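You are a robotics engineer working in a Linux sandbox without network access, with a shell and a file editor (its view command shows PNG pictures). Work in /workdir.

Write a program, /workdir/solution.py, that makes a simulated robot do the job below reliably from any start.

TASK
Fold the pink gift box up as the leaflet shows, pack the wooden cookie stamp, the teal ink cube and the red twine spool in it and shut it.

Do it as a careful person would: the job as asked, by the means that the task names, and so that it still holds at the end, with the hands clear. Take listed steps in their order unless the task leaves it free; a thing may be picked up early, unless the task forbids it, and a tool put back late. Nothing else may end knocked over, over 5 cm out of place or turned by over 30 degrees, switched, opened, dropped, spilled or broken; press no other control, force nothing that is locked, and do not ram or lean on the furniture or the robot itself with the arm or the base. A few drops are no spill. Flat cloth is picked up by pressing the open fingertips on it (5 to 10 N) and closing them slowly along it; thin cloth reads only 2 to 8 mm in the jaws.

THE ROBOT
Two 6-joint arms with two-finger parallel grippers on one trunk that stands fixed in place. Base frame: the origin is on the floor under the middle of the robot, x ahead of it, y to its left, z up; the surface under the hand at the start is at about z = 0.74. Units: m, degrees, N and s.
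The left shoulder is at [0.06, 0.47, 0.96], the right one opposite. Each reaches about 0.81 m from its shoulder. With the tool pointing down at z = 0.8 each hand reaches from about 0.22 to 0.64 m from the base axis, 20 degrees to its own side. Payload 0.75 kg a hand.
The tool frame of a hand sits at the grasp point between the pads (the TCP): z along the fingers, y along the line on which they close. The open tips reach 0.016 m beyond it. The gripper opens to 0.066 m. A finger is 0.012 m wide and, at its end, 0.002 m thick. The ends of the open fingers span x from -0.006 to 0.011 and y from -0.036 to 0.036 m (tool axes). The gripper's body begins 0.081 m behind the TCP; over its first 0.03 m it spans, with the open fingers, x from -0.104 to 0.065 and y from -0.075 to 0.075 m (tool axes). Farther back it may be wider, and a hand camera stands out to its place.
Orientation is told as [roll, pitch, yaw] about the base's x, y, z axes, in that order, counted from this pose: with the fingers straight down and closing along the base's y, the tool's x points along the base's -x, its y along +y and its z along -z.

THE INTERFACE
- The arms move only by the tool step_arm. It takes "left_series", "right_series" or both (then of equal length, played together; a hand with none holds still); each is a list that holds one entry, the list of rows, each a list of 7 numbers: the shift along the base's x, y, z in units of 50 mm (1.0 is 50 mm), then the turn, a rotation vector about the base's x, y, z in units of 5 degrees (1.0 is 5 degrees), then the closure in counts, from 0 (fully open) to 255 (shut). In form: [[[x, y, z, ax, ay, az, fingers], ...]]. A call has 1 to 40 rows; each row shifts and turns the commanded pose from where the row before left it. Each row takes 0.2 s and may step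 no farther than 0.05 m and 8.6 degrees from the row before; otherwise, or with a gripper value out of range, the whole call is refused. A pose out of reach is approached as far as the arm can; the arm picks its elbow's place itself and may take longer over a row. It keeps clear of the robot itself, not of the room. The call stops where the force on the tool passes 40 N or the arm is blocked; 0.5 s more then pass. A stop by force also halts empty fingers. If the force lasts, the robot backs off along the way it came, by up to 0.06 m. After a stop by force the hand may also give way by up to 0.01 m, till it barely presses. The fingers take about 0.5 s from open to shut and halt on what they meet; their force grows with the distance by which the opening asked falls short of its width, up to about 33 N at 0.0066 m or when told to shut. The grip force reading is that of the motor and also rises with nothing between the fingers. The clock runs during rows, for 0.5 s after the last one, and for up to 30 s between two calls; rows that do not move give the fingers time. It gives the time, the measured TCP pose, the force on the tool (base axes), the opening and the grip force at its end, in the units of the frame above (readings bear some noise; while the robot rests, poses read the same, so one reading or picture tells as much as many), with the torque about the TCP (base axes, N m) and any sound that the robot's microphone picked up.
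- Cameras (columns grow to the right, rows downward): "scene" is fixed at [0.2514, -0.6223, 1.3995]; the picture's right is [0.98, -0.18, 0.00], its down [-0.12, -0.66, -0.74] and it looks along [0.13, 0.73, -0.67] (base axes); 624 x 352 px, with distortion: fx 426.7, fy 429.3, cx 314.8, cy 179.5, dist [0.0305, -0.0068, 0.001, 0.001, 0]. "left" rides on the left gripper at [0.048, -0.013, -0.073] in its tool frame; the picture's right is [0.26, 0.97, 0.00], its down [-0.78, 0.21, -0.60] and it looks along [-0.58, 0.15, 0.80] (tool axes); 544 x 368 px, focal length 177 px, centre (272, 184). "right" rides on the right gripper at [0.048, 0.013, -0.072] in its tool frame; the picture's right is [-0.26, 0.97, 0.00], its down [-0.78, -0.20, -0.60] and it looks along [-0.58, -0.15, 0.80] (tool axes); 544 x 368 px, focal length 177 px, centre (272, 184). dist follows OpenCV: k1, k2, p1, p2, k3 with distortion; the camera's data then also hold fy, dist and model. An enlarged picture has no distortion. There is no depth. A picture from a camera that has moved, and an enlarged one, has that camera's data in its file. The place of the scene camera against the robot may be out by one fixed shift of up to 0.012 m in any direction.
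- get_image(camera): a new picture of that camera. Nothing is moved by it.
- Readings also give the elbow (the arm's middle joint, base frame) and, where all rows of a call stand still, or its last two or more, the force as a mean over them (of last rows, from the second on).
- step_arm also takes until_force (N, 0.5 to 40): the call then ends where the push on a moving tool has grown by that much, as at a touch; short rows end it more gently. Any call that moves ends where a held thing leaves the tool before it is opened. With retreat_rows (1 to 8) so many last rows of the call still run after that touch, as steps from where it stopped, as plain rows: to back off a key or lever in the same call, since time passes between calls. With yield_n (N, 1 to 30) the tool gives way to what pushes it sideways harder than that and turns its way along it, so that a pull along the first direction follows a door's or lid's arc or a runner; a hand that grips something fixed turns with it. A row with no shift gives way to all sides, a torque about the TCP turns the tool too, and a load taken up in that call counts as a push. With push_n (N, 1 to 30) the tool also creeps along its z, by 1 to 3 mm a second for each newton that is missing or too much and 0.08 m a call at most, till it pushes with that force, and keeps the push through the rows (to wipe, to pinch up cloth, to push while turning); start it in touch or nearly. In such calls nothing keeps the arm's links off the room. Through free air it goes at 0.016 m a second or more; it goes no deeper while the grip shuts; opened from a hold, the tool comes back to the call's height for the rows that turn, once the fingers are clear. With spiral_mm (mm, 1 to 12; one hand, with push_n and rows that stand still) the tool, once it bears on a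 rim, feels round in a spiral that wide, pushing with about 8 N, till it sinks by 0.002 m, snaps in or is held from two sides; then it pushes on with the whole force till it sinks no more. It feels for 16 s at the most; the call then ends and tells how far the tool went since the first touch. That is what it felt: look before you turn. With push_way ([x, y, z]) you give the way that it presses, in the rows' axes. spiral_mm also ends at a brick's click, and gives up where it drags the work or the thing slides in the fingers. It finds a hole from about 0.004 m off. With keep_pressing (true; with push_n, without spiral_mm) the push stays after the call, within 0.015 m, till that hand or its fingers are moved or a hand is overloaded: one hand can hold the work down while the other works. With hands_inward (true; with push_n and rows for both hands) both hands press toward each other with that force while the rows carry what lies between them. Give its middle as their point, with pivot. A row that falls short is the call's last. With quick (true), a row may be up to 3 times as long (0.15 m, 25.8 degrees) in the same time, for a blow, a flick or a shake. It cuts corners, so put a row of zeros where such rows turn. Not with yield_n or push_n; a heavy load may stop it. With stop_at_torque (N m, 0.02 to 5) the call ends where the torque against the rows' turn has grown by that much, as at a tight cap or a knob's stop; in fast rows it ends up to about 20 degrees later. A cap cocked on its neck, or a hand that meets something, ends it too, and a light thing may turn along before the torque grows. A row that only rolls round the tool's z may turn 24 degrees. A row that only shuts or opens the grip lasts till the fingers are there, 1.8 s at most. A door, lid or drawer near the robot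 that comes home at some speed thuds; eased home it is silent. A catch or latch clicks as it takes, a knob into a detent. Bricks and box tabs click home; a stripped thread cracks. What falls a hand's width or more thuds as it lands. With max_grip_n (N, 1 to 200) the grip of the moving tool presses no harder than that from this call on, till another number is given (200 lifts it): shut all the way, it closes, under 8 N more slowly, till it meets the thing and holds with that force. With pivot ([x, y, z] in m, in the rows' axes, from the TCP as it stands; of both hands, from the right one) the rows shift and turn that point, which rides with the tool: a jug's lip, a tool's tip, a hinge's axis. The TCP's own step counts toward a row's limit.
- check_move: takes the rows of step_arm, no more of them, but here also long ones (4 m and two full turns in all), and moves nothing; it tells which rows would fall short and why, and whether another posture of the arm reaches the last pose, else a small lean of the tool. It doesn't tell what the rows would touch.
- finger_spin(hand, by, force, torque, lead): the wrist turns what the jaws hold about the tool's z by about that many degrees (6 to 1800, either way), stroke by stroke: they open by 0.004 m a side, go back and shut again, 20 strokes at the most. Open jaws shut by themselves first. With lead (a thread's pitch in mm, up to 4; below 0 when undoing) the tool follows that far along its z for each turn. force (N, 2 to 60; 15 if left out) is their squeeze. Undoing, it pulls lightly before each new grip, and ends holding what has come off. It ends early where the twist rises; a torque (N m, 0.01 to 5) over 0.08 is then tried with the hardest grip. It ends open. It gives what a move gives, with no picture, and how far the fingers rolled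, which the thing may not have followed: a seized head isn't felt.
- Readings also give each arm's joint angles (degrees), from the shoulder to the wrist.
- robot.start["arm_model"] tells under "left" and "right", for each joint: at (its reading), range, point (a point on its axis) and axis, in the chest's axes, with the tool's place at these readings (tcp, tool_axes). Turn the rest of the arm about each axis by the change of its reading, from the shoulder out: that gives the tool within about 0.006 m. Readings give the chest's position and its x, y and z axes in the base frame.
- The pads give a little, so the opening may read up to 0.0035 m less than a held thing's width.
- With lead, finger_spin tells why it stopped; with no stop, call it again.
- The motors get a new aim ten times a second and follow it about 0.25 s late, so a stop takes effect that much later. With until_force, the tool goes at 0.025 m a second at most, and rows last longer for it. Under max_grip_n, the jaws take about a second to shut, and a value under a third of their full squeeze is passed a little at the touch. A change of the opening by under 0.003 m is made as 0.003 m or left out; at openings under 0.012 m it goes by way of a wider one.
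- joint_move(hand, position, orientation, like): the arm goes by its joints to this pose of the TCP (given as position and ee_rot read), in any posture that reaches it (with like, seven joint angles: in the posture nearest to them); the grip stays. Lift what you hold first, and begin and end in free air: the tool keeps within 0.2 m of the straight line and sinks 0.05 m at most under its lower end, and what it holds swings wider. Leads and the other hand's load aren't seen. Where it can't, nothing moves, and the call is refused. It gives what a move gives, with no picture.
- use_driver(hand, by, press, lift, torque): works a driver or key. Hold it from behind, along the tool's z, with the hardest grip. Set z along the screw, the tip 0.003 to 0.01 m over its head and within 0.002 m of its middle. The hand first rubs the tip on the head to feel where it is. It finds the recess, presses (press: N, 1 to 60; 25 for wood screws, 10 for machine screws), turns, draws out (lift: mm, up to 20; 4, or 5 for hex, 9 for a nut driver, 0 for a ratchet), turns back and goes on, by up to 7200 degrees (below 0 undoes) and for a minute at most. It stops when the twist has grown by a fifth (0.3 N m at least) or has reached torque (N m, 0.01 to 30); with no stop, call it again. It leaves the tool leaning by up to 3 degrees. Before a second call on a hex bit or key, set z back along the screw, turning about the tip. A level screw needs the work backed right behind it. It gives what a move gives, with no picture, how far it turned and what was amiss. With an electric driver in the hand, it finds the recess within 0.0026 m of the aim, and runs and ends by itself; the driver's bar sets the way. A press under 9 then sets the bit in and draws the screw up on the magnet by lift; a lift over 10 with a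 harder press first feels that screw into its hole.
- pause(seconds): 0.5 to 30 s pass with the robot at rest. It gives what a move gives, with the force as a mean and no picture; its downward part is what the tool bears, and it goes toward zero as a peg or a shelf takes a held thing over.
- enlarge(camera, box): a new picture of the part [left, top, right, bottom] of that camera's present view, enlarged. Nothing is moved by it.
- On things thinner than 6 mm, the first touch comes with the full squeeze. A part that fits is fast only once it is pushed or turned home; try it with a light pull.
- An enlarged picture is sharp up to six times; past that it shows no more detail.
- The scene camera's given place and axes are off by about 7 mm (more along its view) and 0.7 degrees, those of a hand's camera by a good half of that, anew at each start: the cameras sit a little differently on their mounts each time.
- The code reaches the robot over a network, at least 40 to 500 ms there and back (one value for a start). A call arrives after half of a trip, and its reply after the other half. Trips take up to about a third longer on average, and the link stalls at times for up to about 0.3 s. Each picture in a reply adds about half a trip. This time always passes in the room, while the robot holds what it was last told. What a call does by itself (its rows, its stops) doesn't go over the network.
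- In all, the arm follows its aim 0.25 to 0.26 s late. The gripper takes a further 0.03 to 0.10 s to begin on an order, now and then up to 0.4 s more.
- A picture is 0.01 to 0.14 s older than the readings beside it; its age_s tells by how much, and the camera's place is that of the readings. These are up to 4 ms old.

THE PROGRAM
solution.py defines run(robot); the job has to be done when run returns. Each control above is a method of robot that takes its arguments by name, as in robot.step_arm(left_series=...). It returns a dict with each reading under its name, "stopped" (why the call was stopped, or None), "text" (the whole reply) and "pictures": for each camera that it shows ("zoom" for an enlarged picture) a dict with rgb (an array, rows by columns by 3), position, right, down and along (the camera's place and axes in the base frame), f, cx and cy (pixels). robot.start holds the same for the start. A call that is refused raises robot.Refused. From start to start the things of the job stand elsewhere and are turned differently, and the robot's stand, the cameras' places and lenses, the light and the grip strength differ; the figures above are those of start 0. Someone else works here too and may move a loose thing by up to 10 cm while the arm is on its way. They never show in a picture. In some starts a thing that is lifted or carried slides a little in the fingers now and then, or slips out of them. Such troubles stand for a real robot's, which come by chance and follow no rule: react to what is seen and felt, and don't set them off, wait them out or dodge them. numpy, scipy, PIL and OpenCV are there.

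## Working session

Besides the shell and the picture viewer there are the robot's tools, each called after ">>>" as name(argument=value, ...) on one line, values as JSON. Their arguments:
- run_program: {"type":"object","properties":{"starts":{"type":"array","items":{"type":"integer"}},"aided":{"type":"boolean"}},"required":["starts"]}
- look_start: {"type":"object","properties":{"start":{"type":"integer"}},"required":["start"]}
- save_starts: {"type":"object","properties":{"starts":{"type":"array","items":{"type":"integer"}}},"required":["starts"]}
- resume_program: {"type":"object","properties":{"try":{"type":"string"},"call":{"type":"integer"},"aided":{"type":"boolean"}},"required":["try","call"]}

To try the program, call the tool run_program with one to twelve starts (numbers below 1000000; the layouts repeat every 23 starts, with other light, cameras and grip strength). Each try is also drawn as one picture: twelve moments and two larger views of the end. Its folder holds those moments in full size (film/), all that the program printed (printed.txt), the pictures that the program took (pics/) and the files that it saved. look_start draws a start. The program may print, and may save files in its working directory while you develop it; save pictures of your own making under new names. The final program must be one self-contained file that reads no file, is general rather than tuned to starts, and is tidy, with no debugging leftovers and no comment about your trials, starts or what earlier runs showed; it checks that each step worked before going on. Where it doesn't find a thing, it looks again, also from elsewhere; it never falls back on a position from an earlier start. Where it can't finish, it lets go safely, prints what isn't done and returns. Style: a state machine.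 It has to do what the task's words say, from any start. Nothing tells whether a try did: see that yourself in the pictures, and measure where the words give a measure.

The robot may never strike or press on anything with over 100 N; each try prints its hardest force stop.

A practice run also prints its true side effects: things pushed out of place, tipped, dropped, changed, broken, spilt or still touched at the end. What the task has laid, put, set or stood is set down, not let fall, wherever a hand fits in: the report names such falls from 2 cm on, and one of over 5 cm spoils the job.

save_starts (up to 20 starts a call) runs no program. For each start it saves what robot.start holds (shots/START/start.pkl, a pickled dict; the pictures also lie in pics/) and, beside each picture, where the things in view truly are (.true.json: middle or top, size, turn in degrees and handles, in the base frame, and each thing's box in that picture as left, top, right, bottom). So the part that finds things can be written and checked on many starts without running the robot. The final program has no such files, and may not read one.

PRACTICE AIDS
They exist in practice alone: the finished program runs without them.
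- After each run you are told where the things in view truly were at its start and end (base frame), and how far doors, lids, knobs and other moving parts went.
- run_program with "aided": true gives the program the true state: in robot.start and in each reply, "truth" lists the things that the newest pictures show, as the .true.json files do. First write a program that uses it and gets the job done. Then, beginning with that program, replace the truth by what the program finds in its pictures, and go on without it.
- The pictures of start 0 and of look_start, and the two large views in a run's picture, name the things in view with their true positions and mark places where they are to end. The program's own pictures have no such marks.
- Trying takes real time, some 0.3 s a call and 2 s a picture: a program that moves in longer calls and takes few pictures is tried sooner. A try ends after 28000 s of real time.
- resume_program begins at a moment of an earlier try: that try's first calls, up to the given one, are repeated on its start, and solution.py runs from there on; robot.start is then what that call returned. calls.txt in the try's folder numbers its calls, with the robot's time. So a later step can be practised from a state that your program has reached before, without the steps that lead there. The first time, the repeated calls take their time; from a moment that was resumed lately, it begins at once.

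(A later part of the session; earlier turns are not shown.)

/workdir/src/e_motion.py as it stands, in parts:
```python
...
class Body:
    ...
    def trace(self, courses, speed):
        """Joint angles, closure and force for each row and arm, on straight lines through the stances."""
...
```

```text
truly, at the start (base frame, m): pink gift box middle [0.297, 0.128, 0.741], turned -98.0 degrees; wooden cookie stamp middle [0.381, -0.301, 0.753], turned 43.0 degrees; pink gift box inside top [0.301, 0.127, 0.743], turned -98.0 degrees; teal ink cube middle [0.329, -0.246, 0.753], turned 43.0 degrees; red twine spool middle [0.278, -0.192, 0.753], turned 43.0 degrees; pink gift box back wall middle [0.387, 0.115, 0.741], turned to -0.0 degrees (shut 90.0, open 0.0); narrow kit tray middle [0.329, -0.246, 0.745], turned 43.0 degrees; pink gift box right back ear middle [0.37, 0.0, 0.741], turned to 0.0 degrees (shut 90.0, open 0.0); pink gift box right outer wall middle [0.28, 0.004, 0.741], turned to -0.0 degrees (shut 90.0, open 0.0); pink gift box lid middle [0.475, 0.103, 0.741], turned to -0.0 degrees (shut 90.0, open 0.0); pink gift box front wall middle [0.208, 0.14, 0.741], turned to 0.0 degrees (shut 90.0, open 0.0); pink gift box left back ear middle [0.402, 0.23, 0.741], turned to 0.0 degrees (shut 90.0, open 0.0); pink gift box left outer wall middle [0.315, 0.251, 0.741], turned to -0.0 degrees (shut 90.0, open 0.0); pink gift box right wall top middle [0.275, -0.031, 0.741], turned to 0.0 degrees (shut 90.0, open 0.0); pink gift box right lid wing middle [0.461, -0.002, 0.741], turned to 0.0 degrees (shut 90.0, open 0.0); pink gift box right front ear middle [0.193, 0.025, 0.741], turned to -0.0 degrees (shut 90.0, open 0.0)
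truly, at the end (base frame, m): pink gift box right wall top middle [0.382, 0.307, 0.805], turned to 81.1 degrees (shut 90.0, open 0.0); pink gift box right outer wall middle [0.382, 0.31, 0.773], turned to 89.6 degrees (shut 90.0, open 0.0); pink gift box right lid wing middle [0.379, 0.294, 0.779], turned to 103.3 degrees (shut 90.0, open 0.0); pink gift box right inner wall middle [0.381, 0.303, 0.775], turned to 98.1 degrees (shut 90.0, open 0.0); narrow kit tray middle [0.328, -0.247, 0.745], turned 43.0 degrees; pink gift box lid middle [0.367, 0.218, 0.802], turned to 91.3 degrees (shut 90.0, open 0.0); pink gift box back wall middle [0.31, 0.228, 0.773], turned to 91.0 degrees (shut 90.0, open 0.0); pink gift box front wall middle [0.426, 0.209, 0.773], turned to 89.3 degrees (shut 90.0, open 0.0); pink gift box left wall top middle [0.353, 0.129, 0.805], turned to 80.4 degrees (shut 90.0, open 0.0); pink gift box left inner wall middle [0.353, 0.133, 0.775], turned to 98.8 degrees (shut 90.0, open 0.0); pink gift box left outer wall middle [0.352, 0.126, 0.773], turned to 89.6 degrees (shut 90.0, open 0.0)
truly, parts that move: pink gift box back wall turns from 90 (shut) to 0 (open) degrees: -0 at the start, -0 to 91.2 on the way, 91 at the end; pink gift box right back ear turns from 90 (shut) to 0 (open) degrees: 0 at the start, -2.3 to 157.4 on the way, 89.5 at the end; pink gift box right outer wall turns from 90 (shut) to 0 (open) degrees: -0 at the start, -0.4 to 90.4 on the way, 89.6 at the end; pink gift box lid turns from 90 (shut) to 0 (open) degrees: -0 at the start, -1.6 to 91.3 on the way, 91.3 at the end; pink gift box front wall turns from 90 (shut) to 0 (open) degrees: 0 at the start, 0 to 152.6 on the way, 89.3 at the end; pink gift box left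 back ear turns from 90 (shut) to 0 (open) degrees: 0 at the start, -2.2 to 159.9 on the way, 89.5 at the end; pink gift box left outer wall turns from 90 (shut) to 0 (open) degrees: -0 at the start, -0.6 to 90.5 on the way, 89.6 at the end; pink gift box right wall top turns from 90 (shut) to 0 (open) degrees: 0 at the start, -0.3 to 99.7 on the way, 81.1 at the end
The box is packed and shut.
[655 1386s] end, real 1510s

start 26: the program ran to its end; ended at 1799 s after 854 calls; force stops 0; side effects: none; picture: runs/086_start26/film.png
truly, at the start (base frame, m): pink gift box middle [0.38, 0.262, 0.741], turned -89.0 degrees; wooden cookie stamp middle [0.455, -0.079, 0.753], turned 164.0 degrees; pink gift box inside top [0.384, 0.262, 0.743], turned -89.0 degrees; teal ink cube middle [0.434, -0.15, 0.753], turned 164.0 degrees; red twine spool middle [0.413, -0.222, 0.753], turned 164.0 degrees; stamped yellow t-shirt middle [0.531, -0.73, 0.742], its own corners (two of the hem, then the upper outer ends) [[0.3, -0.563, 0.742], [0.3, -0.896, 0.742], [0.646, -0.982, 0.743], [0.646, -0.478, 0.743]], the middle of its top edge [0.734, -0.73, 0.742], 100% lying open; pink gift box right front ear middle [0.293, 0.145, 0.741], turned to -0.0 degrees (shut 90.0, open 0.0); pink gift box right outer wall middle [0.382, 0.137, 0.741], turned to -0.0 degrees (shut 90.0, open 0.0); pink gift box front wall middle [0.29, 0.261, 0.741], turned to 0.0 degrees (shut 90.0, open 0.0); pink gift box right wall top middle [0.382, 0.102, 0.741], turned to 0.0 degrees (shut 90.0, open 0.0); pink gift box right inner wall middle [0.383, 0.068, 0.741], turned to 0.0 degrees (shut 90.0, open 0.0); pink gift box right back ear middle [0.471, 0.148, 0.741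], turned to 0.0 degrees (shut 90.0, open 0.0); pink gift box back wall middle [0.47, 0.264, 0.741], turned to -0.0 degrees (shut 90.0, open 0.0); pink gift box left front ear middle [0.289, 0.377, 0.741], turned to -0.0 degrees (shut 90.0, open 0.0); pink gift box left outer wall middle [0.378, 0.387, 0.741], turned to -0.0 degrees (shut 90.0, open 0.0); pink gift box right lid wing middle [0.562, 0.16, 0.741], turned to 0.0 degrees (shut 90.0, open 0.0)
truly, at the end (base frame, m): pink gift box right wall top middle [0.393, 0.304, 0.805], turned to 84.5 degrees (shut 90.0, open 0.0); pink gift box right lid wing middle [0.389, 0.291, 0.779], turned to 103.2 degrees (shut 90.0, open 0.0); pink gift box right outer wall middle [0.394, 0.308, 0.773], turned to 89.6 degrees (shut 90.0, open 0.0); pink gift box right inner wall middle [0.392, 0.301, 0.774], turned to 94.8 degrees (shut 90.0, open 0.0); pink gift box lid middle [0.371, 0.217, 0.802], turned to 91.3 degrees (shut 90.0, open 0.0); pink gift box back wall middle [0.315, 0.231, 0.773], turned to 91.0 degrees (shut 90.0, open 0.0); narrow kit tray middle [0.432, -0.15, 0.745], turned 164.0 degrees; pink gift box front wall middle [0.429, 0.203, 0.773], turned to 89.3 degrees (shut 90.0, open 0.0); pink gift box left wall top middle [0.35, 0.129, 0.805], turned to 81.5 degrees (shut 90.0, open 0.0); pink gift box left inner wall middle [0.351, 0.133, 0.775], turned to 97.8 degrees (shut 90.0, open 0.0); pink gift box left outer wall middle [0.349, 0.126, 0.773], turned to 89.6 degrees (shut 90.0, open 0.0)
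truly, parts that move: pink gift box right front ear turns from 90 (shut) to 0 (open) degrees: -0 at the start, -23.1 to 145.8 on the way, 89.5 at the end; pink gift box right outer wall turns from 90 (shut) to 0 (open) degrees: -0 at the start, -0.2 to 90.7 on the way, 89.6 at the end; pink gift box front wall turns from 90 (shut) to 0 (open) degrees: 0 at the start, 0 to 152.8 on the way, 89.3 at the end; pink gift box right wall top turns from 90 (shut) to 0 (open) degrees: 0 at the start, -14 to 99.7 on the way, 84.5 at the end; pink gift box right inner wall turns from 90 (shut) to 0 (open) degrees: 0 at the start, -22.8 to 112.4 on the way, 94.8 at the end; pink gift box right back ear turns from 90 (shut) to 0 (open) degrees: 0 at the start, -0.1 to 152.9 on the way, 89.5 at the end; pink gift box back wall turns from 90 (shut) to 0 (open) degrees: -0 at the start, -0.1 to 91.2 on the way, 91 at the end; pink gift box left front ear turns from 90 (shut) to 0 (open) degrees: -0 at the start, -46 to 140.9 on the way, 89.5 at the end
The box is packed and shut.
[854 1799s] end, real 1858s

start 27: the program ran to its end; ended at 1328 s after 657 calls; force stops 0; side effects: none; picture: runs/086_start27/film.png
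truly, at the start (base frame, m): pink gift box middle [0.305, 0.045, 0.741], turned -90.0 degrees; wooden cookie stamp middle [0.425, -0.234, 0.753], turned 170.0 degrees; pink gift box inside top [0.309, 0.045, 0.743], turned -90.0 degrees; teal ink cube middle [0.413, -0.308, 0.753], turned 170.0 degrees; red twine spool middle [0.4, -0.382, 0.753], turned 170.0 degrees; narrow kit tray middle [0.413, -0.308, 0.745], turned 170.0 degrees; pink gift box front wall middle [0.214, 0.045, 0.741], turned to 0.0 degrees (shut 90.0, open 0.0); pink gift box back wall middle [0.395, 0.045, 0.741], turned to -0.0 degrees (shut 90.0, open 0.0); pink gift box right outer wall middle [0.305, -0.08, 0.741], turned to -0.0 degrees (shut 90.0, open 0.0); pink gift box right front ear middle [0.215, -0.071, 0.741], turned to -0.0 degrees (shut 90.0, open 0.0); pink gift box right back ear middle [0.394, -0.072, 0.741], turned to 0.0 degrees (shut 90.0, open 0.0); pink gift box right wall top middle [0.304, -0.115, 0.741], turned to 0.0 degrees (shut 90.0, open 0.0); pink gift box left outer wall middle [0.305, 0.17, 0.741], turned to -0.0 degrees (shut 90.0, open 0.0); pink gift box left front ear middle [0.216, 0.161, 0.741], turned to -0.0 degrees (shut 90.0, open 0.0); pink gift box left back ear middle [0.394, 0.161, 0.741], turned to 0.0 degrees (shut 90.0, open 0.0); pink gift box right inner wall middle [0.304, -0.149, 0.741], turned to 0.0 degrees (shut 90.0, open 0.0)
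truly, at the end (base frame, m): pink gift box right wall top middle [0.379, 0.309, 0.805], turned to 80.9 degrees (shut 90.0, open 0.0); pink gift box right lid wing middle [0.376, 0.295, 0.779], turned to 103.3 degrees (shut 90.0, open 0.0); pink gift box right outer wall middle [0.38, 0.312, 0.773], turned to 89.6 degrees (shut 90.0, open 0.0); pink gift box right inner wall middle [0.379, 0.305, 0.775], turned to 98.4 degrees (shut 90.0, open 0.0); pink gift box lid middle [0.365, 0.22, 0.802], turned to 91.3 degrees (shut 90.0, open 0.0); narrow kit tray middle [0.412, -0.308, 0.745], turned 170.0 degrees; pink gift box back wall middle [0.307, 0.229, 0.773], turned to 91.0 degrees (shut 90.0, open 0.0); pink gift box front wall middle [0.424, 0.21, 0.773], turned to 89.3 degrees (shut 90.0, open 0.0); pink gift box left wall top middle [0.351, 0.13, 0.805], turned to 80.2 degrees (shut 90.0, open 0.0); pink gift box left inner wall middle [0.352, 0.134, 0.775], turned to 99.1 degrees (shut 90.0, open 0.0); pink gift box left outer wall middle [0.35, 0.127, 0.773], turned to 89.6 degrees (shut 90.0, open 0.0)
truly, parts that move: pink gift box front wall turns from 90 (shut) to 0 (open) degrees: 0 at the start, 0 to 153.4 on the way, 89.3 at the end; pink gift box back wall turns from 90 (shut) to 0 (open) degrees: -0 at the start, -0 to 91.2 on the way, 91 at the end; pink gift box right outer wall turns from 90 (shut) to 0 (open) degrees: -0 at the start, -2.7 to 90.4 on the way, 89.6 at the end; pink gift box right front ear turns from 90 (shut) to 0 (open) degrees: -0 at the start, -48.1 to 149.1 on the way, 89.5 at the end; pink gift box right back ear turns from 90 (shut) to 0 (open) degrees: 0 at the start, 0 to 155.4 on the way, 89.5 at the end; pink gift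 box right wall top turns from 90 (shut) to 0 (open) degrees: 0 at the start, -0.3 to 99.5 on the way, 80.9 at the end; pink gift box left outer wall turns from 90 (shut) to 0 (open) degrees: -0 at the start, -2.7 to 90.4 on the way, 89.6 at the end; pink gift box left front ear turns from 90 (shut) to 0 (open) degrees: -0 at the start, -48.1 to 138.2 on the way, 89.5 at the end
The box is packed and shut.
[657 1328s] end, real 1421s

start 28: the program ran to its end; ended at 1368 s after 641 calls; force stops 0; side effects: none; picture: runs/086_start28/film.png
truly, at the start (base frame, m): pink gift box middle [0.431, 0.269, 0.741], turned -88.0 degrees; wooden cookie stamp middle [0.358, -0.082, 0.753], turned -109.0 degrees; pink gift box inside top [0.435, 0.27, 0.743], turned -88.0 degrees; teal ink cube middle [0.429, -0.106, 0.753], turned -109.0 degrees; red twine spool middle [0.5, -0.13, 0.753], turned -109.0 degrees; pink gift box front wall middle [0.341, 0.266, 0.741], turned to 0.0 degrees (shut 90.0, open 0.0); pink gift box right front ear middle [0.346, 0.15, 0.741], turned to -0.0 degrees (shut 90.0, open 0.0); narrow kit tray middle [0.429, -0.106, 0.745], turned -109.0 degrees; pink gift box right outer wall middle [0.436, 0.145, 0.741], turned to -0.0 degrees (shut 90.0, open 0.0); pink gift box right wall top middle [0.437, 0.11, 0.741], turned to 0.0 degrees (shut 90.0, open 0.0); pink gift box right inner wall middle [0.438, 0.075, 0.741], turned to 0.0 degrees (shut 90.0, open 0.0); pink gift box left front ear middle [0.338, 0.382, 0.741], turned to -0.0 degrees (shut 90.0, open 0.0); pink gift box back wall middle [0.522, 0.273, 0.741], turned to -0.0 degrees (shut 90.0, open 0.0); pink gift box right back ear middle [0.525,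 0.157, 0.741], turned to 0.0 degrees (shut 90.0, open 0.0); pink gift box left outer wall middle [0.426, 0.394, 0.741], turned to -0.0 degrees (shut 90.0, open 0.0); pink gift box left wall top middle [0.425, 0.429, 0.741], turned to 0.0 degrees (shut 90.0, open 0.0)
truly, at the end (base frame, m): pink gift box right wall top middle [0.369, 0.309, 0.805], turned to 90.1 degrees (shut 90.0, open 0.0); pink gift box right lid wing middle [0.368, 0.296, 0.783], turned to 103.2 degrees (shut 90.0, open 0.0); pink gift box right outer wall middle [0.37, 0.313, 0.773], turned to 89.6 degrees (shut 90.0, open 0.0); pink gift box lid middle [0.357, 0.22, 0.806], turned to 87.9 degrees (shut 90.0, open 0.0); pink gift box back wall middle [0.299, 0.228, 0.773], turned to 91.0 degrees (shut 90.0, open 0.0); pink gift box front wall middle [0.416, 0.212, 0.773], turned to 89.4 degrees (shut 90.0, open 0.0); pink gift box left wall top middle [0.345, 0.131, 0.805], turned to 81.6 degrees (shut 90.0, open 0.0); narrow kit tray middle [0.429, -0.106, 0.745], turned -109.0 degrees; pink gift box left inner wall middle [0.345, 0.135, 0.774], turned to 97.7 degrees (shut 90.0, open 0.0); pink gift box left outer wall middle [0.344, 0.128, 0.773], turned to 89.6 degrees (shut 90.0, open 0.0)
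truly, parts that move: pink gift box front wall turns from 90 (shut) to 0 (open) degrees: 0 at the start, 0 to 154 on the way, 89.4 at the end; pink gift box right front ear turns from 90 (shut) to 0 (open) degrees: -0 at the start, -50.3 to 149.4 on the way, 89.5 at the end; pink gift box right outer wall turns from 90 (shut) to 0 (open) degrees: -0 at the start, -0.7 to 90.5 on the way, 89.6 at the end; pink gift box right wall top turns from 90 (shut) to 0 (open) degrees: 0 at the start, -0.3 to 99.8 on the way, 90.1 at the end; pink gift box right inner wall turns from 90 (shut) to 0 (open) degrees: 0 at the start, 0 to 106.6 on the way, 89.2 at the end; pink gift box left front ear turns from 90 (shut) to 0 (open) degrees: -0 at the start, -50.3 to 141.2 on the way, 89.5 at the end; pink gift box back wall turns from 90 (shut) to 0 (open) degrees: -0 at the start, -0 to 91.2 on the way, 91 at the end; pink gift box right back ear turns from 90 (shut) to 0 (open) degrees: 0 at the start, -1.2 to 154 on the way, 89.5 at the end
The box is packed and shut.
[641 1368s] end, real 1429s

start 29: the program ran to its end; ended at 1670 s after 804 calls; force stops 0; side effects: none; picture: runs/086_start29/film.png
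truly, at the start (base frame, m): pink gift box middle [0.39, 0.233, 0.741], turned -65.0 degrees; wooden cookie stamp middle [0.623, -0.14, 0.753], turned 97.0 degrees; pink gift box inside top [0.394, 0.234, 0.743], turned -65.0 degrees; teal ink cube middle [0.548, -0.149, 0.753], turned 97.0 degrees; red twine spool middle [0.474, -0.158, 0.753], turned 97.0 degrees; pink gift box front wall middle [0.308, 0.195, 0.741], turned to 0.0 degrees (shut 90.0, open 0.0); pink gift box right front ear middle [0.357, 0.09, 0.741], turned to -0.0 degrees (shut 90.0, open 0.0); pink gift box right outer wall middle [0.442, 0.119, 0.741], turned to -0.0 degrees (shut 90.0, open 0.0); pink gift box left front ear middle [0.261, 0.301, 0.741], turned to -0.0 degrees (shut 90.0, open 0.0); pink gift box right wall top middle [0.457, 0.087, 0.741], turned to 0.0 degrees (shut 90.0, open 0.0); pink gift box left outer wall middle [0.338, 0.346, 0.741], turned to -0.0 degrees (shut 90.0, open 0.0); pink gift box right inner wall middle [0.471, 0.056, 0.741], turned to 0.0 degrees (shut 90.0, open 0.0); narrow kit tray middle [0.548, -0.149, 0.745], turned 97.0 degrees; pink gift box back wall middle [0.473, 0.27, 0.741], turned to -0.0 degrees (shut 90.0, open 0.0); pink gift box right back ear middle [0.52, 0.164, 0.741], turned to 0.0 degrees (shut 90.0, open 0.0); pink gift box left wall top middle [0.324, 0.378, 0.741], turned to 0.0 degrees (shut 90.0, open 0.0)
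truly, at the end (base frame, m): pink gift box right wall top middle [0.38, 0.314, 0.805], turned to 80.9 degrees (shut 90.0, open 0.0); pink gift box right lid wing middle [0.377, 0.301, 0.779], turned to 103.3 degrees (shut 90.0, open 0.0); pink gift box right outer wall middle [0.38, 0.318, 0.773], turned to 89.6 degrees (shut 90.0, open 0.0); pink gift box right inner wall middle [0.379, 0.311, 0.775], turned to 98.4 degrees (shut 90.0, open 0.0); pink gift box lid middle [0.364, 0.226, 0.802], turned to 91.4 degrees (shut 90.0, open 0.0); pink gift box back wall middle [0.307, 0.235, 0.773], turned to 90.9 degrees (shut 90.0, open 0.0); pink gift box front wall middle [0.423, 0.216, 0.773], turned to 89.4 degrees (shut 90.0, open 0.0); pink gift box left wall top middle [0.35, 0.136, 0.805], turned to 81.2 degrees (shut 90.0, open 0.0); pink gift box left inner wall middle [0.351, 0.14, 0.775], turned to 98.0 degrees (shut 90.0, open 0.0); pink gift box left outer wall middle [0.35, 0.133, 0.773], turned to 89.6 degrees (shut 90.0, open 0.0); narrow kit tray middle [0.548, -0.148, 0.745], turned 97.0 degrees
truly, parts that move: pink gift box front wall turns from 90 (shut) to 0 (open) degrees: 0 at the start, 0 to 152.1 on the way, 89.4 at the end; pink gift box right front ear turns from 90 (shut) to 0 (open) degrees: -0 at the start, -43.6 to 143.2 on the way, 89.5 at the end; pink gift box right outer wall turns from 90 (shut) to 0 (open) degrees: -0 at the start, -0.2 to 90.5 on the way, 89.6 at the end; pink gift box left front ear turns from 90 (shut) to 0 (open) degrees: -0 at the start, -43.3 to 140.8 on the way, 89.5 at the end; pink gift box right wall top turns from 90 (shut) to 0 (open) degrees: 0 at the start, -0.4 to 99.8 on the way, 80.9 at the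 end; pink gift box left outer wall turns from 90 (shut) to 0 (open) degrees: -0 at the start, -5.6 to 91.9 on the way, 89.6 at the end; pink gift box right inner wall turns from 90 (shut) to 0 (open) degrees: 0 at the start, 0 to 111.1 on the way, 98.4 at the end; pink gift box back wall turns from 90 (shut) to 0 (open) degrees: -0 at the start, -0.1 to 91.2 on the way, 90.9 at the end
The box is packed and shut.
[804 1670s] end, real 1747s

start 31: the program ran to its end; ended at 1302 s after 638 calls; force stops 0; side effects: none; picture: runs/086_start31/film.png
truly, at the start (base frame, m): pink gift box middle [0.331, -0.007, 0.741], turned -65.0 degrees; wooden cookie stamp middle [0.293, -0.263, 0.753], turned -124.0 degrees; pink gift box inside top [0.334, -0.005, 0.743], turned -65.0 degrees; teal ink cube middle [0.356, -0.305, 0.753], turned -124.0 degrees; red twine spool middle [0.418, -0.346, 0.753], turned -124.0 degrees; pink gift box front wall middle [0.249, -0.045, 0.741], turned to 0.0 degrees (shut 90.0, open 0.0); pink gift box left front ear middle [0.201, 0.061, 0.741], turned to -0.0 degrees (shut 90.0, open 0.0); narrow kit tray middle [0.356, -0.305, 0.745], turned -124.0 degrees; pink gift box left outer wall middle [0.278, 0.107, 0.741], turned to -0.0 degrees (shut 90.0, open 0.0); pink gift box back wall middle [0.413, 0.032, 0.741], turned to -0.0 degrees (shut 90.0, open 0.0); pink gift box right front ear middle [0.299, -0.149, 0.741], turned to -0.0 degrees (shut 90.0, open 0.0); pink gift box left wall top middle [0.263, 0.138, 0.741], turned to 0.0 degrees (shut 90.0, open 0.0); pink gift box right outer wall middle [0.383, -0.12, 0.741], turned to -0.0 degrees (shut 90.0, open 0.0); pink gift box left back ear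 middle [0.362, 0.136, 0.741], turned to 0.0 degrees (shut 90.0, open 0.0); pink gift box left inner wall middle [0.249, 0.17, 0.741], turned to 0.0 degrees (shut 90.0, open 0.0); pink gift box right wall top middle [0.398, -0.151, 0.741], turned to 0.0 degrees (shut 90.0, open 0.0)
truly, at the end (base frame, m): pink gift box middle [0.35, 0.219, 0.741], turned 80.0 degrees; pink gift box right wall top middle [0.366, 0.308, 0.805], turned to 80.7 degrees (shut 90.0, open 0.0); pink gift box right lid wing middle [0.363, 0.295, 0.779], turned to 103.2 degrees (shut 90.0, open 0.0); pink gift box right outer wall middle [0.366, 0.311, 0.773], turned to 89.6 degrees (shut 90.0, open 0.0); pink gift box right inner wall middle [0.365, 0.304, 0.775], turned to 98.5 degrees (shut 90.0, open 0.0); narrow kit tray middle [0.355, -0.305, 0.745], turned -124.0 degrees; pink gift box lid middle [0.35, 0.219, 0.802], turned to 91.5 degrees (shut 90.0, open 0.0); pink gift box back wall middle [0.293, 0.229, 0.773], turned to 90.8 degrees (shut 90.0, open 0.0); pink gift box tuck flap middle [0.406, 0.209, 0.772], turned to 88.1 degrees (shut 90.0, open 0.0); pink gift box front wall middle [0.409, 0.209, 0.773], turned to 89.3 degrees (shut 90.0, open 0.0); pink gift box left wall top middle [0.335, 0.13, 0.805], turned to 81.7 degrees (shut 90.0, open 0.0); pink gift box left inner wall middle [0.336, 0.134, 0.774], turned to 97.6 degrees (shut 90.0, open 0.0); pink gift box left outer wall middle [0.334, 0.127, 0.773], turned to 89.6 degrees (shut 90.0, open 0.0)
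truly, parts that move: pink gift box front wall turns from 90 (shut) to 0 (open) degrees: 0 at the start, 0 to 152.7 on the way, 89.3 at the end; pink gift box left front ear turns from 90 (shut) to 0 (open) degrees: -0 at the start, -45.6 to 139.6 on the way, 89.5 at the end; pink gift box left outer wall turns from 90 (shut) to 0 (open) degrees: -0 at the start, -0 to 90.5 on the way, 89.6 at the end; pink gift box back wall turns from 90 (shut) to 0 (open) degrees: -0 at the start, -0 to 91.2 on the way, 90.8 at the end; pink gift box right front ear turns from 90 (shut) to 0 (open) degrees: -0 at the start, -22.8 to 144.2 on the way, 89.5 at the end; pink gift box left wall top turns from 90 (shut) to 0 (open) degrees: 0 at the start, 0 to 99.1 on the way, 81.7 at the end; pink gift box right outer wall turns from 90 (shut) to 0 (open) degrees: -0 at the start, -0.2 to 90.4 on the way, 89.6 at the end; pink gift box left back ear turns from 90 (shut) to 0 (open) degrees: 0 at the start, -1.2 to 160 on the way, 89.5 at the end
Not done: the lid is not shut.
[638 1301s] end, real 1390s

start 35: the program ran to its end; ended at 1509 s after 688 calls; force stops 0; side effects: none; picture: runs/086_start35/film.png
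truly, at the start (base frame, m): pink gift box middle [0.322, 0.173, 0.741], turned -59.0 degrees; wooden cookie stamp middle [0.501, -0.156, 0.753], turned 132.0 degrees; pink gift box inside top [0.325, 0.175, 0.743], turned -59.0 degrees; teal ink cube middle [0.446, -0.207, 0.753], turned 132.0 degrees; red twine spool middle [0.39, -0.257, 0.753], turned 132.0 degrees; pink gift box front wall middle [0.245, 0.126, 0.741], turned to 0.0 degrees (shut 90.0, open 0.0); pink gift box back wall middle [0.399, 0.22, 0.741], turned to -0.0 degrees (shut 90.0, open 0.0); pink gift box right outer wall middle [0.387, 0.066, 0.741], turned to -0.0 degrees (shut 90.0, open 0.0); pink gift box right front ear middle [0.306, 0.027, 0.741], turned to -0.0 degrees (shut 90.0, open 0.0); pink gift box left outer wall middle [0.257, 0.279, 0.741], turned to -0.0 degrees (shut 90.0, open 0.0); pink gift box right wall top middle [0.405, 0.036, 0.741], turned to 0.0 degrees (shut 90.0, open 0.0); pink gift box right back ear middle [0.458, 0.12, 0.741], turned to 0.0 degrees (shut 90.0, open 0.0); pink gift box left front ear middle [0.185, 0.225, 0.741], turned to -0.0 degrees (shut 90.0, open 0.0); pink gift box left back ear middle [0.337, 0.318, 0.741], turned to 0.0 degrees (shut 90.0, open 0.0); pink gift box right inner wall middle [0.423, 0.007, 0.741], turned to 0.0 degrees (shut 90.0, open 0.0); pink gift box left wall top middle [0.238, 0.309, 0.741], turned to 0.0 degrees (shut 90.0, open 0.0)
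truly, at the end (base frame, m): pink gift box right wall top middle [0.381, 0.312, 0.805], turned to 80.5 degrees (shut 90.0, open 0.0); pink gift box right outer wall middle [0.382, 0.315, 0.773], turned to 89.6 degrees (shut 90.0, open 0.0); pink gift box right lid wing middle [0.378, 0.298, 0.779], turned to 103.3 degrees (shut 90.0, open 0.0); pink gift box right inner wall middle [0.381, 0.308, 0.775], turned to 98.8 degrees (shut 90.0, open 0.0); pink gift box lid middle [0.367, 0.223, 0.802], turned to 91.3 degrees (shut 90.0, open 0.0); pink gift box back wall middle [0.31, 0.231, 0.773], turned to 91.0 degrees (shut 90.0, open 0.0); narrow kit tray middle [0.445, -0.207, 0.745], turned 132.0 degrees; pink gift box front wall middle [0.427, 0.214, 0.773], turned to 89.3 degrees (shut 90.0, open 0.0); pink gift box left wall top middle [0.355, 0.133, 0.805], turned to 81.0 degrees (shut 90.0, open 0.0); pink gift box left inner wall middle [0.355, 0.137, 0.775], turned to 98.3 degrees (shut 90.0, open 0.0); pink gift box left outer wall middle [0.354, 0.13, 0.773], turned to 89.6 degrees (shut 90.0, open 0.0)
truly, parts that move: pink gift box front wall turns from 90 (shut) to 0 (open) degrees: 0 at the start, 0 to 153.1 on the way, 89.3 at the end; pink gift box back wall turns from 90 (shut) to 0 (open) degrees: -0 at the start, -0 to 91.2 on the way, 91 at the end; pink gift box right outer wall turns from 90 (shut) to 0 (open) degrees: -0 at the start, -0.1 to 90.4 on the way, 89.6 at the end; pink gift box right front ear turns from 90 (shut) to 0 (open) degrees: -0 at the start, -46.9 to 150.6 on the way, 89.5 at the end; pink gift box left outer wall turns from 90 (shut) to 0 (open) degrees: -0 at the start, -2.6 to 90.4 on the way, 89.6 at the end;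 pink gift box right wall top turns from 90 (shut) to 0 (open) degrees: 0 at the start, -0.3 to 99.5 on the way, 80.5 at the end; pink gift box right back ear turns from 90 (shut) to 0 (open) degrees: 0 at the start, -1.2 to 151.6 on the way, 89.5 at the end; pink gift box left front ear turns from 90 (shut) to 0 (open) degrees: -0 at the start, -46.9 to 138.2 on the way, 89.5 at the end
The box is packed and shut.
[688 1509s] end, real 1556s

start 40: the program ran to its end; ended at 1604 s after 781 calls; force stops 0; side effects: none; picture: runs/086_start40/film.png
truly, at the start (base frame, m): pink gift box middle [0.363, 0.222, 0.741], turned -112.0 degrees; wooden cookie stamp middle [0.566, -0.043, 0.753], turned -151.0 degrees; pink gift box inside top [0.366, 0.221, 0.743], turned -112.0 degrees; teal ink cube middle [0.602, -0.109, 0.753], turned -151.0 degrees; red twine spool middle [0.638, -0.175, 0.753], turned -151.0 degrees; pink gift box back wall middle [0.447, 0.189, 0.741], turned to -0.0 degrees (shut 90.0, open 0.0); pink gift box front wall middle [0.279, 0.256, 0.741], turned to 0.0 degrees (shut 90.0, open 0.0); pink gift box right outer wall middle [0.316, 0.106, 0.741], turned to -0.0 degrees (shut 90.0, open 0.0); stamped yellow t-shirt middle [0.531, -0.73, 0.742], its own corners (two of the hem, then the upper outer ends) [[0.3, -0.563, 0.742], [0.3, -0.896, 0.742], [0.646, -0.982, 0.743], [0.646, -0.478, 0.743]], the middle of its top edge [0.734, -0.73, 0.742], 100% lying open; pink gift box left outer wall middle [0.409, 0.338, 0.741], turned to -0.0 degrees (shut 90.0, open 0.0); pink gift box right back ear middle [0.403, 0.081, 0.741], turned to 0.0 degrees (shut 90.0, open 0.0); pink gift box right front ear middle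 [0.237, 0.147, 0.741], turned to -0.0 degrees (shut 90.0, open 0.0); pink gift box right wall top middle [0.304, 0.074, 0.741], turned to 0.0 degrees (shut 90.0, open 0.0); pink gift box left back ear middle [0.488, 0.297, 0.741], turned to 0.0 degrees (shut 90.0, open 0.0); pink gift box left front ear middle [0.323, 0.363, 0.741], turned to -0.0 degrees (shut 90.0, open 0.0); pink gift box left wall top middle [0.422, 0.371, 0.741], turned to 0.0 degrees (shut 90.0, open 0.0)
truly, at the end (base frame, m): pink gift box right wall top middle [0.375, 0.312, 0.805], turned to 80.1 degrees (shut 90.0, open 0.0); pink gift box right lid wing middle [0.372, 0.299, 0.779], turned to 103.3 degrees (shut 90.0, open 0.0); pink gift box right outer wall middle [0.376, 0.315, 0.773], turned to 89.6 degrees (shut 90.0, open 0.0); pink gift box right inner wall middle [0.375, 0.308, 0.775], turned to 99.1 degrees (shut 90.0, open 0.0); pink gift box lid middle [0.361, 0.223, 0.802], turned to 91.4 degrees (shut 90.0, open 0.0); pink gift box back wall middle [0.304, 0.232, 0.773], turned to 90.9 degrees (shut 90.0, open 0.0); pink gift box front wall middle [0.42, 0.214, 0.773], turned to 89.3 degrees (shut 90.0, open 0.0); pink gift box left wall top middle [0.348, 0.134, 0.805], turned to 80.3 degrees (shut 90.0, open 0.0); pink gift box left inner wall middle [0.349, 0.137, 0.775], turned to 99.0 degrees (shut 90.0, open 0.0); pink gift box left outer wall middle [0.348, 0.13, 0.773], turned to 89.6 degrees (shut 90.0, open 0.0); narrow kit tray middle [0.605, -0.114, 0.745], turned -151.0 degrees
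truly, parts that move: pink gift box back wall turns from 90 (shut) to 0 (open) degrees: -0 at the start, -0.1 to 91.2 on the way, 90.9 at the end; pink gift box front wall turns from 90 (shut) to 0 (open) degrees: 0 at the start, 0 to 155.7 on the way, 89.3 at the end; pink gift box right outer wall turns from 90 (shut) to 0 (open) degrees: -0 at the start, -0.1 to 90.4 on the way, 89.6 at the end; pink gift box left outer wall turns from 90 (shut) to 0 (open) degrees: -0 at the start, -5.5 to 91.8 on the way, 89.6 at the end; pink gift box right back ear turns from 90 (shut) to 0 (open) degrees: 0 at the start, -0.1 to 156.3 on the way, 89.5 at the end; pink gift box right front ear turns from 90 (shut) to 0 (open) degrees: -0 at the start, -55.9 to 149.8 on the way, 89.5 at the end; pink gift box right wall top turns from 90 (shut) to 0 (open) degrees: 0 at the start, -0.4 to 99.6 on the way, 80.1 at the end; pink gift box left back ear turns from 90 (shut) to 0 (open) degrees: 0 at the start, 0 to 159 on the way, 89.5 at the end
The box is packed and shut.
[781 1603s] end, real 1687s

start 41: the program ran to its end; ended at 1464 s after 653 calls; force stops 0; side effects: none; picture: runs/086_start41/film.png
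truly, at the start (base frame, m): pink gift box middle [0.351, 0.095, 0.741], turned -51.0 degrees; wooden cookie stamp middle [0.299, -0.249, 0.753], turned -143.0 degrees; pink gift box inside top [0.355, 0.098, 0.743], turned -51.0 degrees; teal ink cube middle [0.343, -0.31, 0.753], turned -143.0 degrees; red twine spool middle [0.388, -0.37, 0.753], turned -143.0 degrees; pink gift box front wall middle [0.281, 0.039, 0.741], turned to 0.0 degrees (shut 90.0, open 0.0); pink gift box right outer wall middle [0.429, -0.002, 0.741], turned to -0.0 degrees (shut 90.0, open 0.0); pink gift box right front ear middle [0.354, -0.051, 0.741], turned to -0.0 degrees (shut 90.0, open 0.0); pink gift box back wall middle [0.422, 0.152, 0.741], turned to -0.0 degrees (shut 90.0, open 0.0); pink gift box right wall top middle [0.451, -0.03, 0.741], turned to 0.0 degrees (shut 90.0, open 0.0); pink gift box right back ear middle [0.494, 0.06, 0.741], turned to 0.0 degrees (shut 90.0, open 0.0); pink gift box left outer wall middle [0.273, 0.193, 0.741], turned to -0.0 degrees (shut 90.0, open 0.0); pink gift box left front ear middle [0.209, 0.131, 0.741], turned to -0.0 degrees (shut 90.0, open 0.0); pink gift box right inner wall middle [0.473, -0.056, 0.741], turned to 0.0 degrees (shut 90.0, open 0.0); pink gift box left back ear middle [0.349, 0.242, 0.741], turned to 0.0 degrees (shut 90.0, open 0.0); pink gift box left wall top middle [0.252, 0.22, 0.741], turned to 0.0 degrees (shut 90.0, open 0.0)
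truly, at the end (base frame, m): pink gift box right wall top middle [0.372, 0.319, 0.805], turned to 84.6 degrees (shut 90.0, open 0.0); pink gift box right outer wall middle [0.373, 0.322, 0.773], turned to 89.6 degrees (shut 90.0, open 0.0); pink gift box right inner wall middle [0.372, 0.315, 0.774], turned to 94.7 degrees (shut 90.0, open 0.0); narrow kit tray middle [0.343, -0.31, 0.745], turned -143.0 degrees; pink gift box lid middle [0.357, 0.23, 0.802], turned to 91.3 degrees (shut 90.0, open 0.0); pink gift box back wall middle [0.3, 0.24, 0.773], turned to 91.0 degrees (shut 90.0, open 0.0); pink gift box front wall middle [0.416, 0.22, 0.773], turned to 89.3 degrees (shut 90.0, open 0.0); pink gift box left wall top middle [0.343, 0.141, 0.805], turned to 85.2 degrees (shut 90.0, open 0.0); pink gift box left lid wing middle [0.344, 0.155, 0.779], turned to 103.3 degrees (shut 90.0, open 0.0); pink gift box left outer wall middle [0.342, 0.138, 0.773], turned to 89.6 degrees (shut 90.0, open 0.0)
truly, parts that move: pink gift box front wall turns from 90 (shut) to 0 (open) degrees: 0 at the start, 0 to 154.3 on the way, 89.3 at the end; pink gift box right outer wall turns from 90 (shut) to 0 (open) degrees: -0 at the start, -0 to 90.5 on the way, 89.6 at the end; pink gift box right front ear turns from 90 (shut) to 0 (open) degrees: -0 at the start, -51.2 to 151.3 on the way, 89.5 at the end; pink gift box back wall turns from 90 (shut) to 0 (open) degrees: -0 at the start, -0 to 92.3 on the way, 91 at the end; pink gift box right wall top turns from 90 (shut) to 0 (open) degrees: 0 at the start, -0.3 to 99.6 on the way, 84.6 at the end; pink gift box right back ear turns from 90 (shut) to 0 (open) degrees: 0 at the start, -2.2 to 155.5 on the way, 89.5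 at the end; pink gift box left outer wall turns from 90 (shut) to 0 (open) degrees: -0 at the start, -3.7 to 90.8 on the way, 89.6 at the end; pink gift box left front ear turns from 90 (shut) to 0 (open) degrees: -0 at the start, -51.2 to 143.5 on the way, 89.5 at the end
The box is packed and shut.
[653 1463s] end, real 1533s
```

```bash
cd /workdir; cat > dev/seq.sh <<'E'
#!/bin/bash
# state sequence of runs, with repeats only
for d in "$@"; do echo -n "$(basename $d): "; awk '/^\[[0-9]+ [0-9]+s\]/{c[$3]++} END{split("find_box:1 lay_out:2 crease_wing:1 raise_back:1 crease_front:1 erect_front:1 set_front:1 fold_back_ear:2 fold_front_ear:2 curl_side:2 square_walls:4 roll_side:2 fetch_item:3 stow_item:3 crease_tuck:1 fold_right_wing:1 fold_left_wing:1 shut_lid:1",A," "); for(i=1;i<=18;i++){split(A[i],B,":"); if(c[B[1]]>B[2]) printf "%s=%d ",B[1],c[B[1]]} print ""}' $d/trace.txt; done
E
chmod +x dev/seq.sh; dev/seq.sh runs/086_*; tail -4 runs/086_start31/trace.txt | cut -c1-200;  tail -9 runs/086_start28/trace.txt | cut -c1-200
```

```text
086_start11: crease_front=2 
086_start14: 
086_start23: crease_front=2 
086_start24: crease_front=2 
086_start26: crease_front=2 curl_side=4 fetch_item=10 
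086_start27: crease_front=2 
086_start28: crease_front=2 
086_start29: crease_front=2 fetch_item=8 
086_start31: crease_front=2 
086_start35: crease_front=2 fetch_item=4 stow_item=4 
086_start40: crease_front=3 fetch_item=7 
086_start41: crease_front=2 
[634 1291s] check_lid
     lid=92 tuck=88 Lt=85 Li=95 Lw=104 Rt=81 Ri=98 |358 219 -190  ~ 1.00 err -0.5 -1.0 0.1 lid92:-7 Rt81:+4 Ri98:-4
Not done: the lid is not shut.
[638 1301s] end, real 1390s
     Lt=85 Li=95 Lw=-3 Rt=90 Ri=89 Rw=172 |370 212 -191  ~ 0.94 err 0.5 0.2 0.2 lid-0:+3 Lw-3:+12 Rt90:-5 Ri89:+6
[593 1273s] fold_left_wing
     tuck=57 Lt=82 Li=98 Lw=172 Rt=85 Ri=95 Rw=104 |373 215 -189  ~ 0.99 err 0.2 -1.2 0.2 Lt82:+3
[608 1302s] shut_lid
  [617] row 1 (left hand): the held thing left the tool
[635 1357s] check_lid
     lid=88 tuck=92 Li=95 Lw=104 Rt=90 Ri=89 |364 219 -188  ~ 0.99 err 0.8 -1.4 -0.1 Lt82:+3 Rt90:-5 Ri89:+6
The box is packed and shut.
[641 1368s] end, real 1429s
```

```bash
cd /workdir; f() { sed 's/L[ti][0-9]*:[-+][0-9]*//g; s/R[ti][0-9]*:[-+][0-9]*//g; s/  */ /g' | cut -c1-140; }; awk '/fetch_item/{p=1} /crease_tuck/{p=0} p' runs/086_start26/trace.txt | f | head -60; echo; awk '/curl_side/{p=1} /fetch_item/{p=0} p' runs/086_start26/trace.txt | f | tail -22
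```

```text
[461 970s] fetch_item
 cube 1.09 [ 437. -149.] err 1 -0 yaw -2 tilt0
 right [300. -5.] post 0.00 (d0.50 pitch36 slack26) 
[483 1022s] fetch_item
 cube 0.92 [296. 0.] err -3 -1 yaw -2 tilt0
 right [400. 35.] post 0.01 (d0.51 pitch32 slack20) 
[506 1074s] fetch_item
 cube 1.12 [402. 35.] err 0 -1 yaw -3 tilt0
 right [310. 35.] post 0.01 (d0.51 pitch31 slack21) 
[529 1120s] fetch_item
 cube 1.13 [311. 33.] err 1 -1 yaw -1 tilt0
 right [400. 35.] post 0.01 (d0.51 pitch30 slack20) 
[552 1167s] fetch_item
 cube 1.12 [404. 37.] err -0 -1 yaw 0 tilt0
 right [310. 35.] post 0.01 (d0.52 pitch31 slack20) 
[575 1212s] stow_item
 B=90 |372 221 -190 ~ 0.97 err 2.5 0.0 0.1 Lw3:-7 Rw-7:+7
 cost 2.9 left [] post 0.17 (d0.55 pitch68 slack19) tuck/cam@13:-6 lid/cam@17:-1 left inner/fing64@16:9
 cube 1.12 [315. 35.] err 3 -1 yaw 0 tilt0
 cost 2.9 left [] post 0.17 (d0.55 pitch68 slack18) tuck/cam@13:-6 lid/cam@17:-1 left inner/fing64@16:9
 left [343. 197.] post 0.17 (d0.55 pitch68 slack18) tuck/cam@13:-6 lid/cam@17:-1 left inner/fing64@16:9
 cube 1.17 [341. 198.] err 0 -0 yaw -2 tilt0
[598 1251s] fetch_item
 spool 1.09 [ 415. -220.] err -0 1 yaw -20 tilt0
 right [310. 35.] post 0.00 (d0.51 pitch25 slack23) 
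[621 1316s] fetch_item
 spool 1.06 [308. 30.] err -0 0 yaw -23 tilt0
 right [300. -40.] post 0.00 (d0.51 pitch31 slack24) 
[644 1369s] fetch_item
 spool 1.05 [301. -38.] err 0 -1 yaw -41 tilt0
 right [350. 35.] post 0.00 (d0.48 pitch23 slack25) 
[667 1423s] fetch_item
 spool 1.04 [349. 36.] err -0 -1 yaw 10 tilt0
 right [300. -5.] post 0.00 (d0.48 pitch22 slack26) 
[690 1476s] stow_item
 Li=95 |372 221 -190 ~ 0.99 err 1.1 -0.0 -0.1 Lw3:-7 Rw-7:+7
 cost 2.6 left [] post 0.17 (d0.55 pitch65 slack17) tuck/cam@16:-6 lid/cam@20:0 right inner/fing64@19:7
 spool 1.09 [304. -6.] err 3 -1 yaw 2 tilt0
 cost 2.6 left [] post 0.17 (d0.55 pitch54 slack22) tuck/cam@16:-6 left wing/rail@1:-2 lid/cam@20:0
 left [351. 253.] post 0.17 (d0.55 pitch54 slack22) tuck/cam@16:-6 left wing/rail@1:-2 lid/cam@20:0
 spool 1.05 [353. 254.] err 0 -1 yaw -43 tilt0
[712 1516s] fetch_item
 stamp 1.30 [459. -73.] err 2 5 yaw -2 tilt0
 right [310. 35.] post 0.00 (d0.48 pitch23 slack27) 
[735 1568s] stow_item
 Lw=-1 |369 219 -193 ~ 0.98 err 1.5 0.2 0.0 Rw-7:+7
 stamp 1.10 [311. 32.] err 2 -2 yaw 3 tilt0
 left [390. 215.] post 0.05 (d0.53 pitch49 slack24) front/fing64@24:5 left wing/rail@2:6 tuck/cam@22:7
 stamp 1.38 [391. 214.] err 2 -0 yaw 2 tilt0

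 B=85 |358 257 -64 ~ 0.96 err -0.1 -0.8 0.0 
[303 624s] roll_side
 [314] SOUND heard click, click
 Lfe=90 Lo=89 Lt=85 Li=95 |360 255 -65 tilt3 ~ 0.96 err -1.3 1.9 0.5 
 B=88 Lt=81 Li=98 |360 258 -64 ~ 0.96 err -0.3 -1.0 -0.1 
[330 681s] fold_back_ear
 B=88 Li=95 |369 219 -189 ~ 0.79 err 1.4 -0.3 0.2 chk 0.98/196
 Li=98 Rbe=86 |370 217 -189 ~ 0.96 err -0.0 -1.8 -0.0 chk 0.98/258
[367 760s] fold_front_ear
 Rfe=82 |370 216 -189 ~ 0.94 err 0.8 -0.7 0.2 
[377 787s] curl_side
 F=85 lid=11 Lw=3 Ro=34 Rt=35 Ri=-9 Rw=-7 |369 218 -188 tilt4 ~ 0.87 err 0.7 -10.2 -2.4 Lw3:-7 Ri-9:+9 Rw-7:+7
[392 821s] curl_side
 F=89 Ro=34 Rt=35 Ri=5 |373 214 -190 ~ 0.85 err 1.0 -1.9 -0.0 Lw3:-7 Rw-7:+7
[405 854s] curl_side
 lid=8 Ro=85 Rt=50 Ri=9 |372 214 -190 ~ 0.93 0.91 0.94 err 0.6 -2.3 0.0 Lw3:-7 Rw-7:+7
[426 902s] square_walls
[426 902s] roll_side
 [439] row 10 (left hand): the held thing left the tool
 [440] row 1 (left hand): the held thing left the tool
 [446] SOUND heard click, click
 Rfe=90 Rbe=90 Ro=90 Rt=85 Ri=95 |370 214 -190 ~ 1.00 err 1.2 -0.4 0.1 Lw3:-7 Rw-7:+7
```

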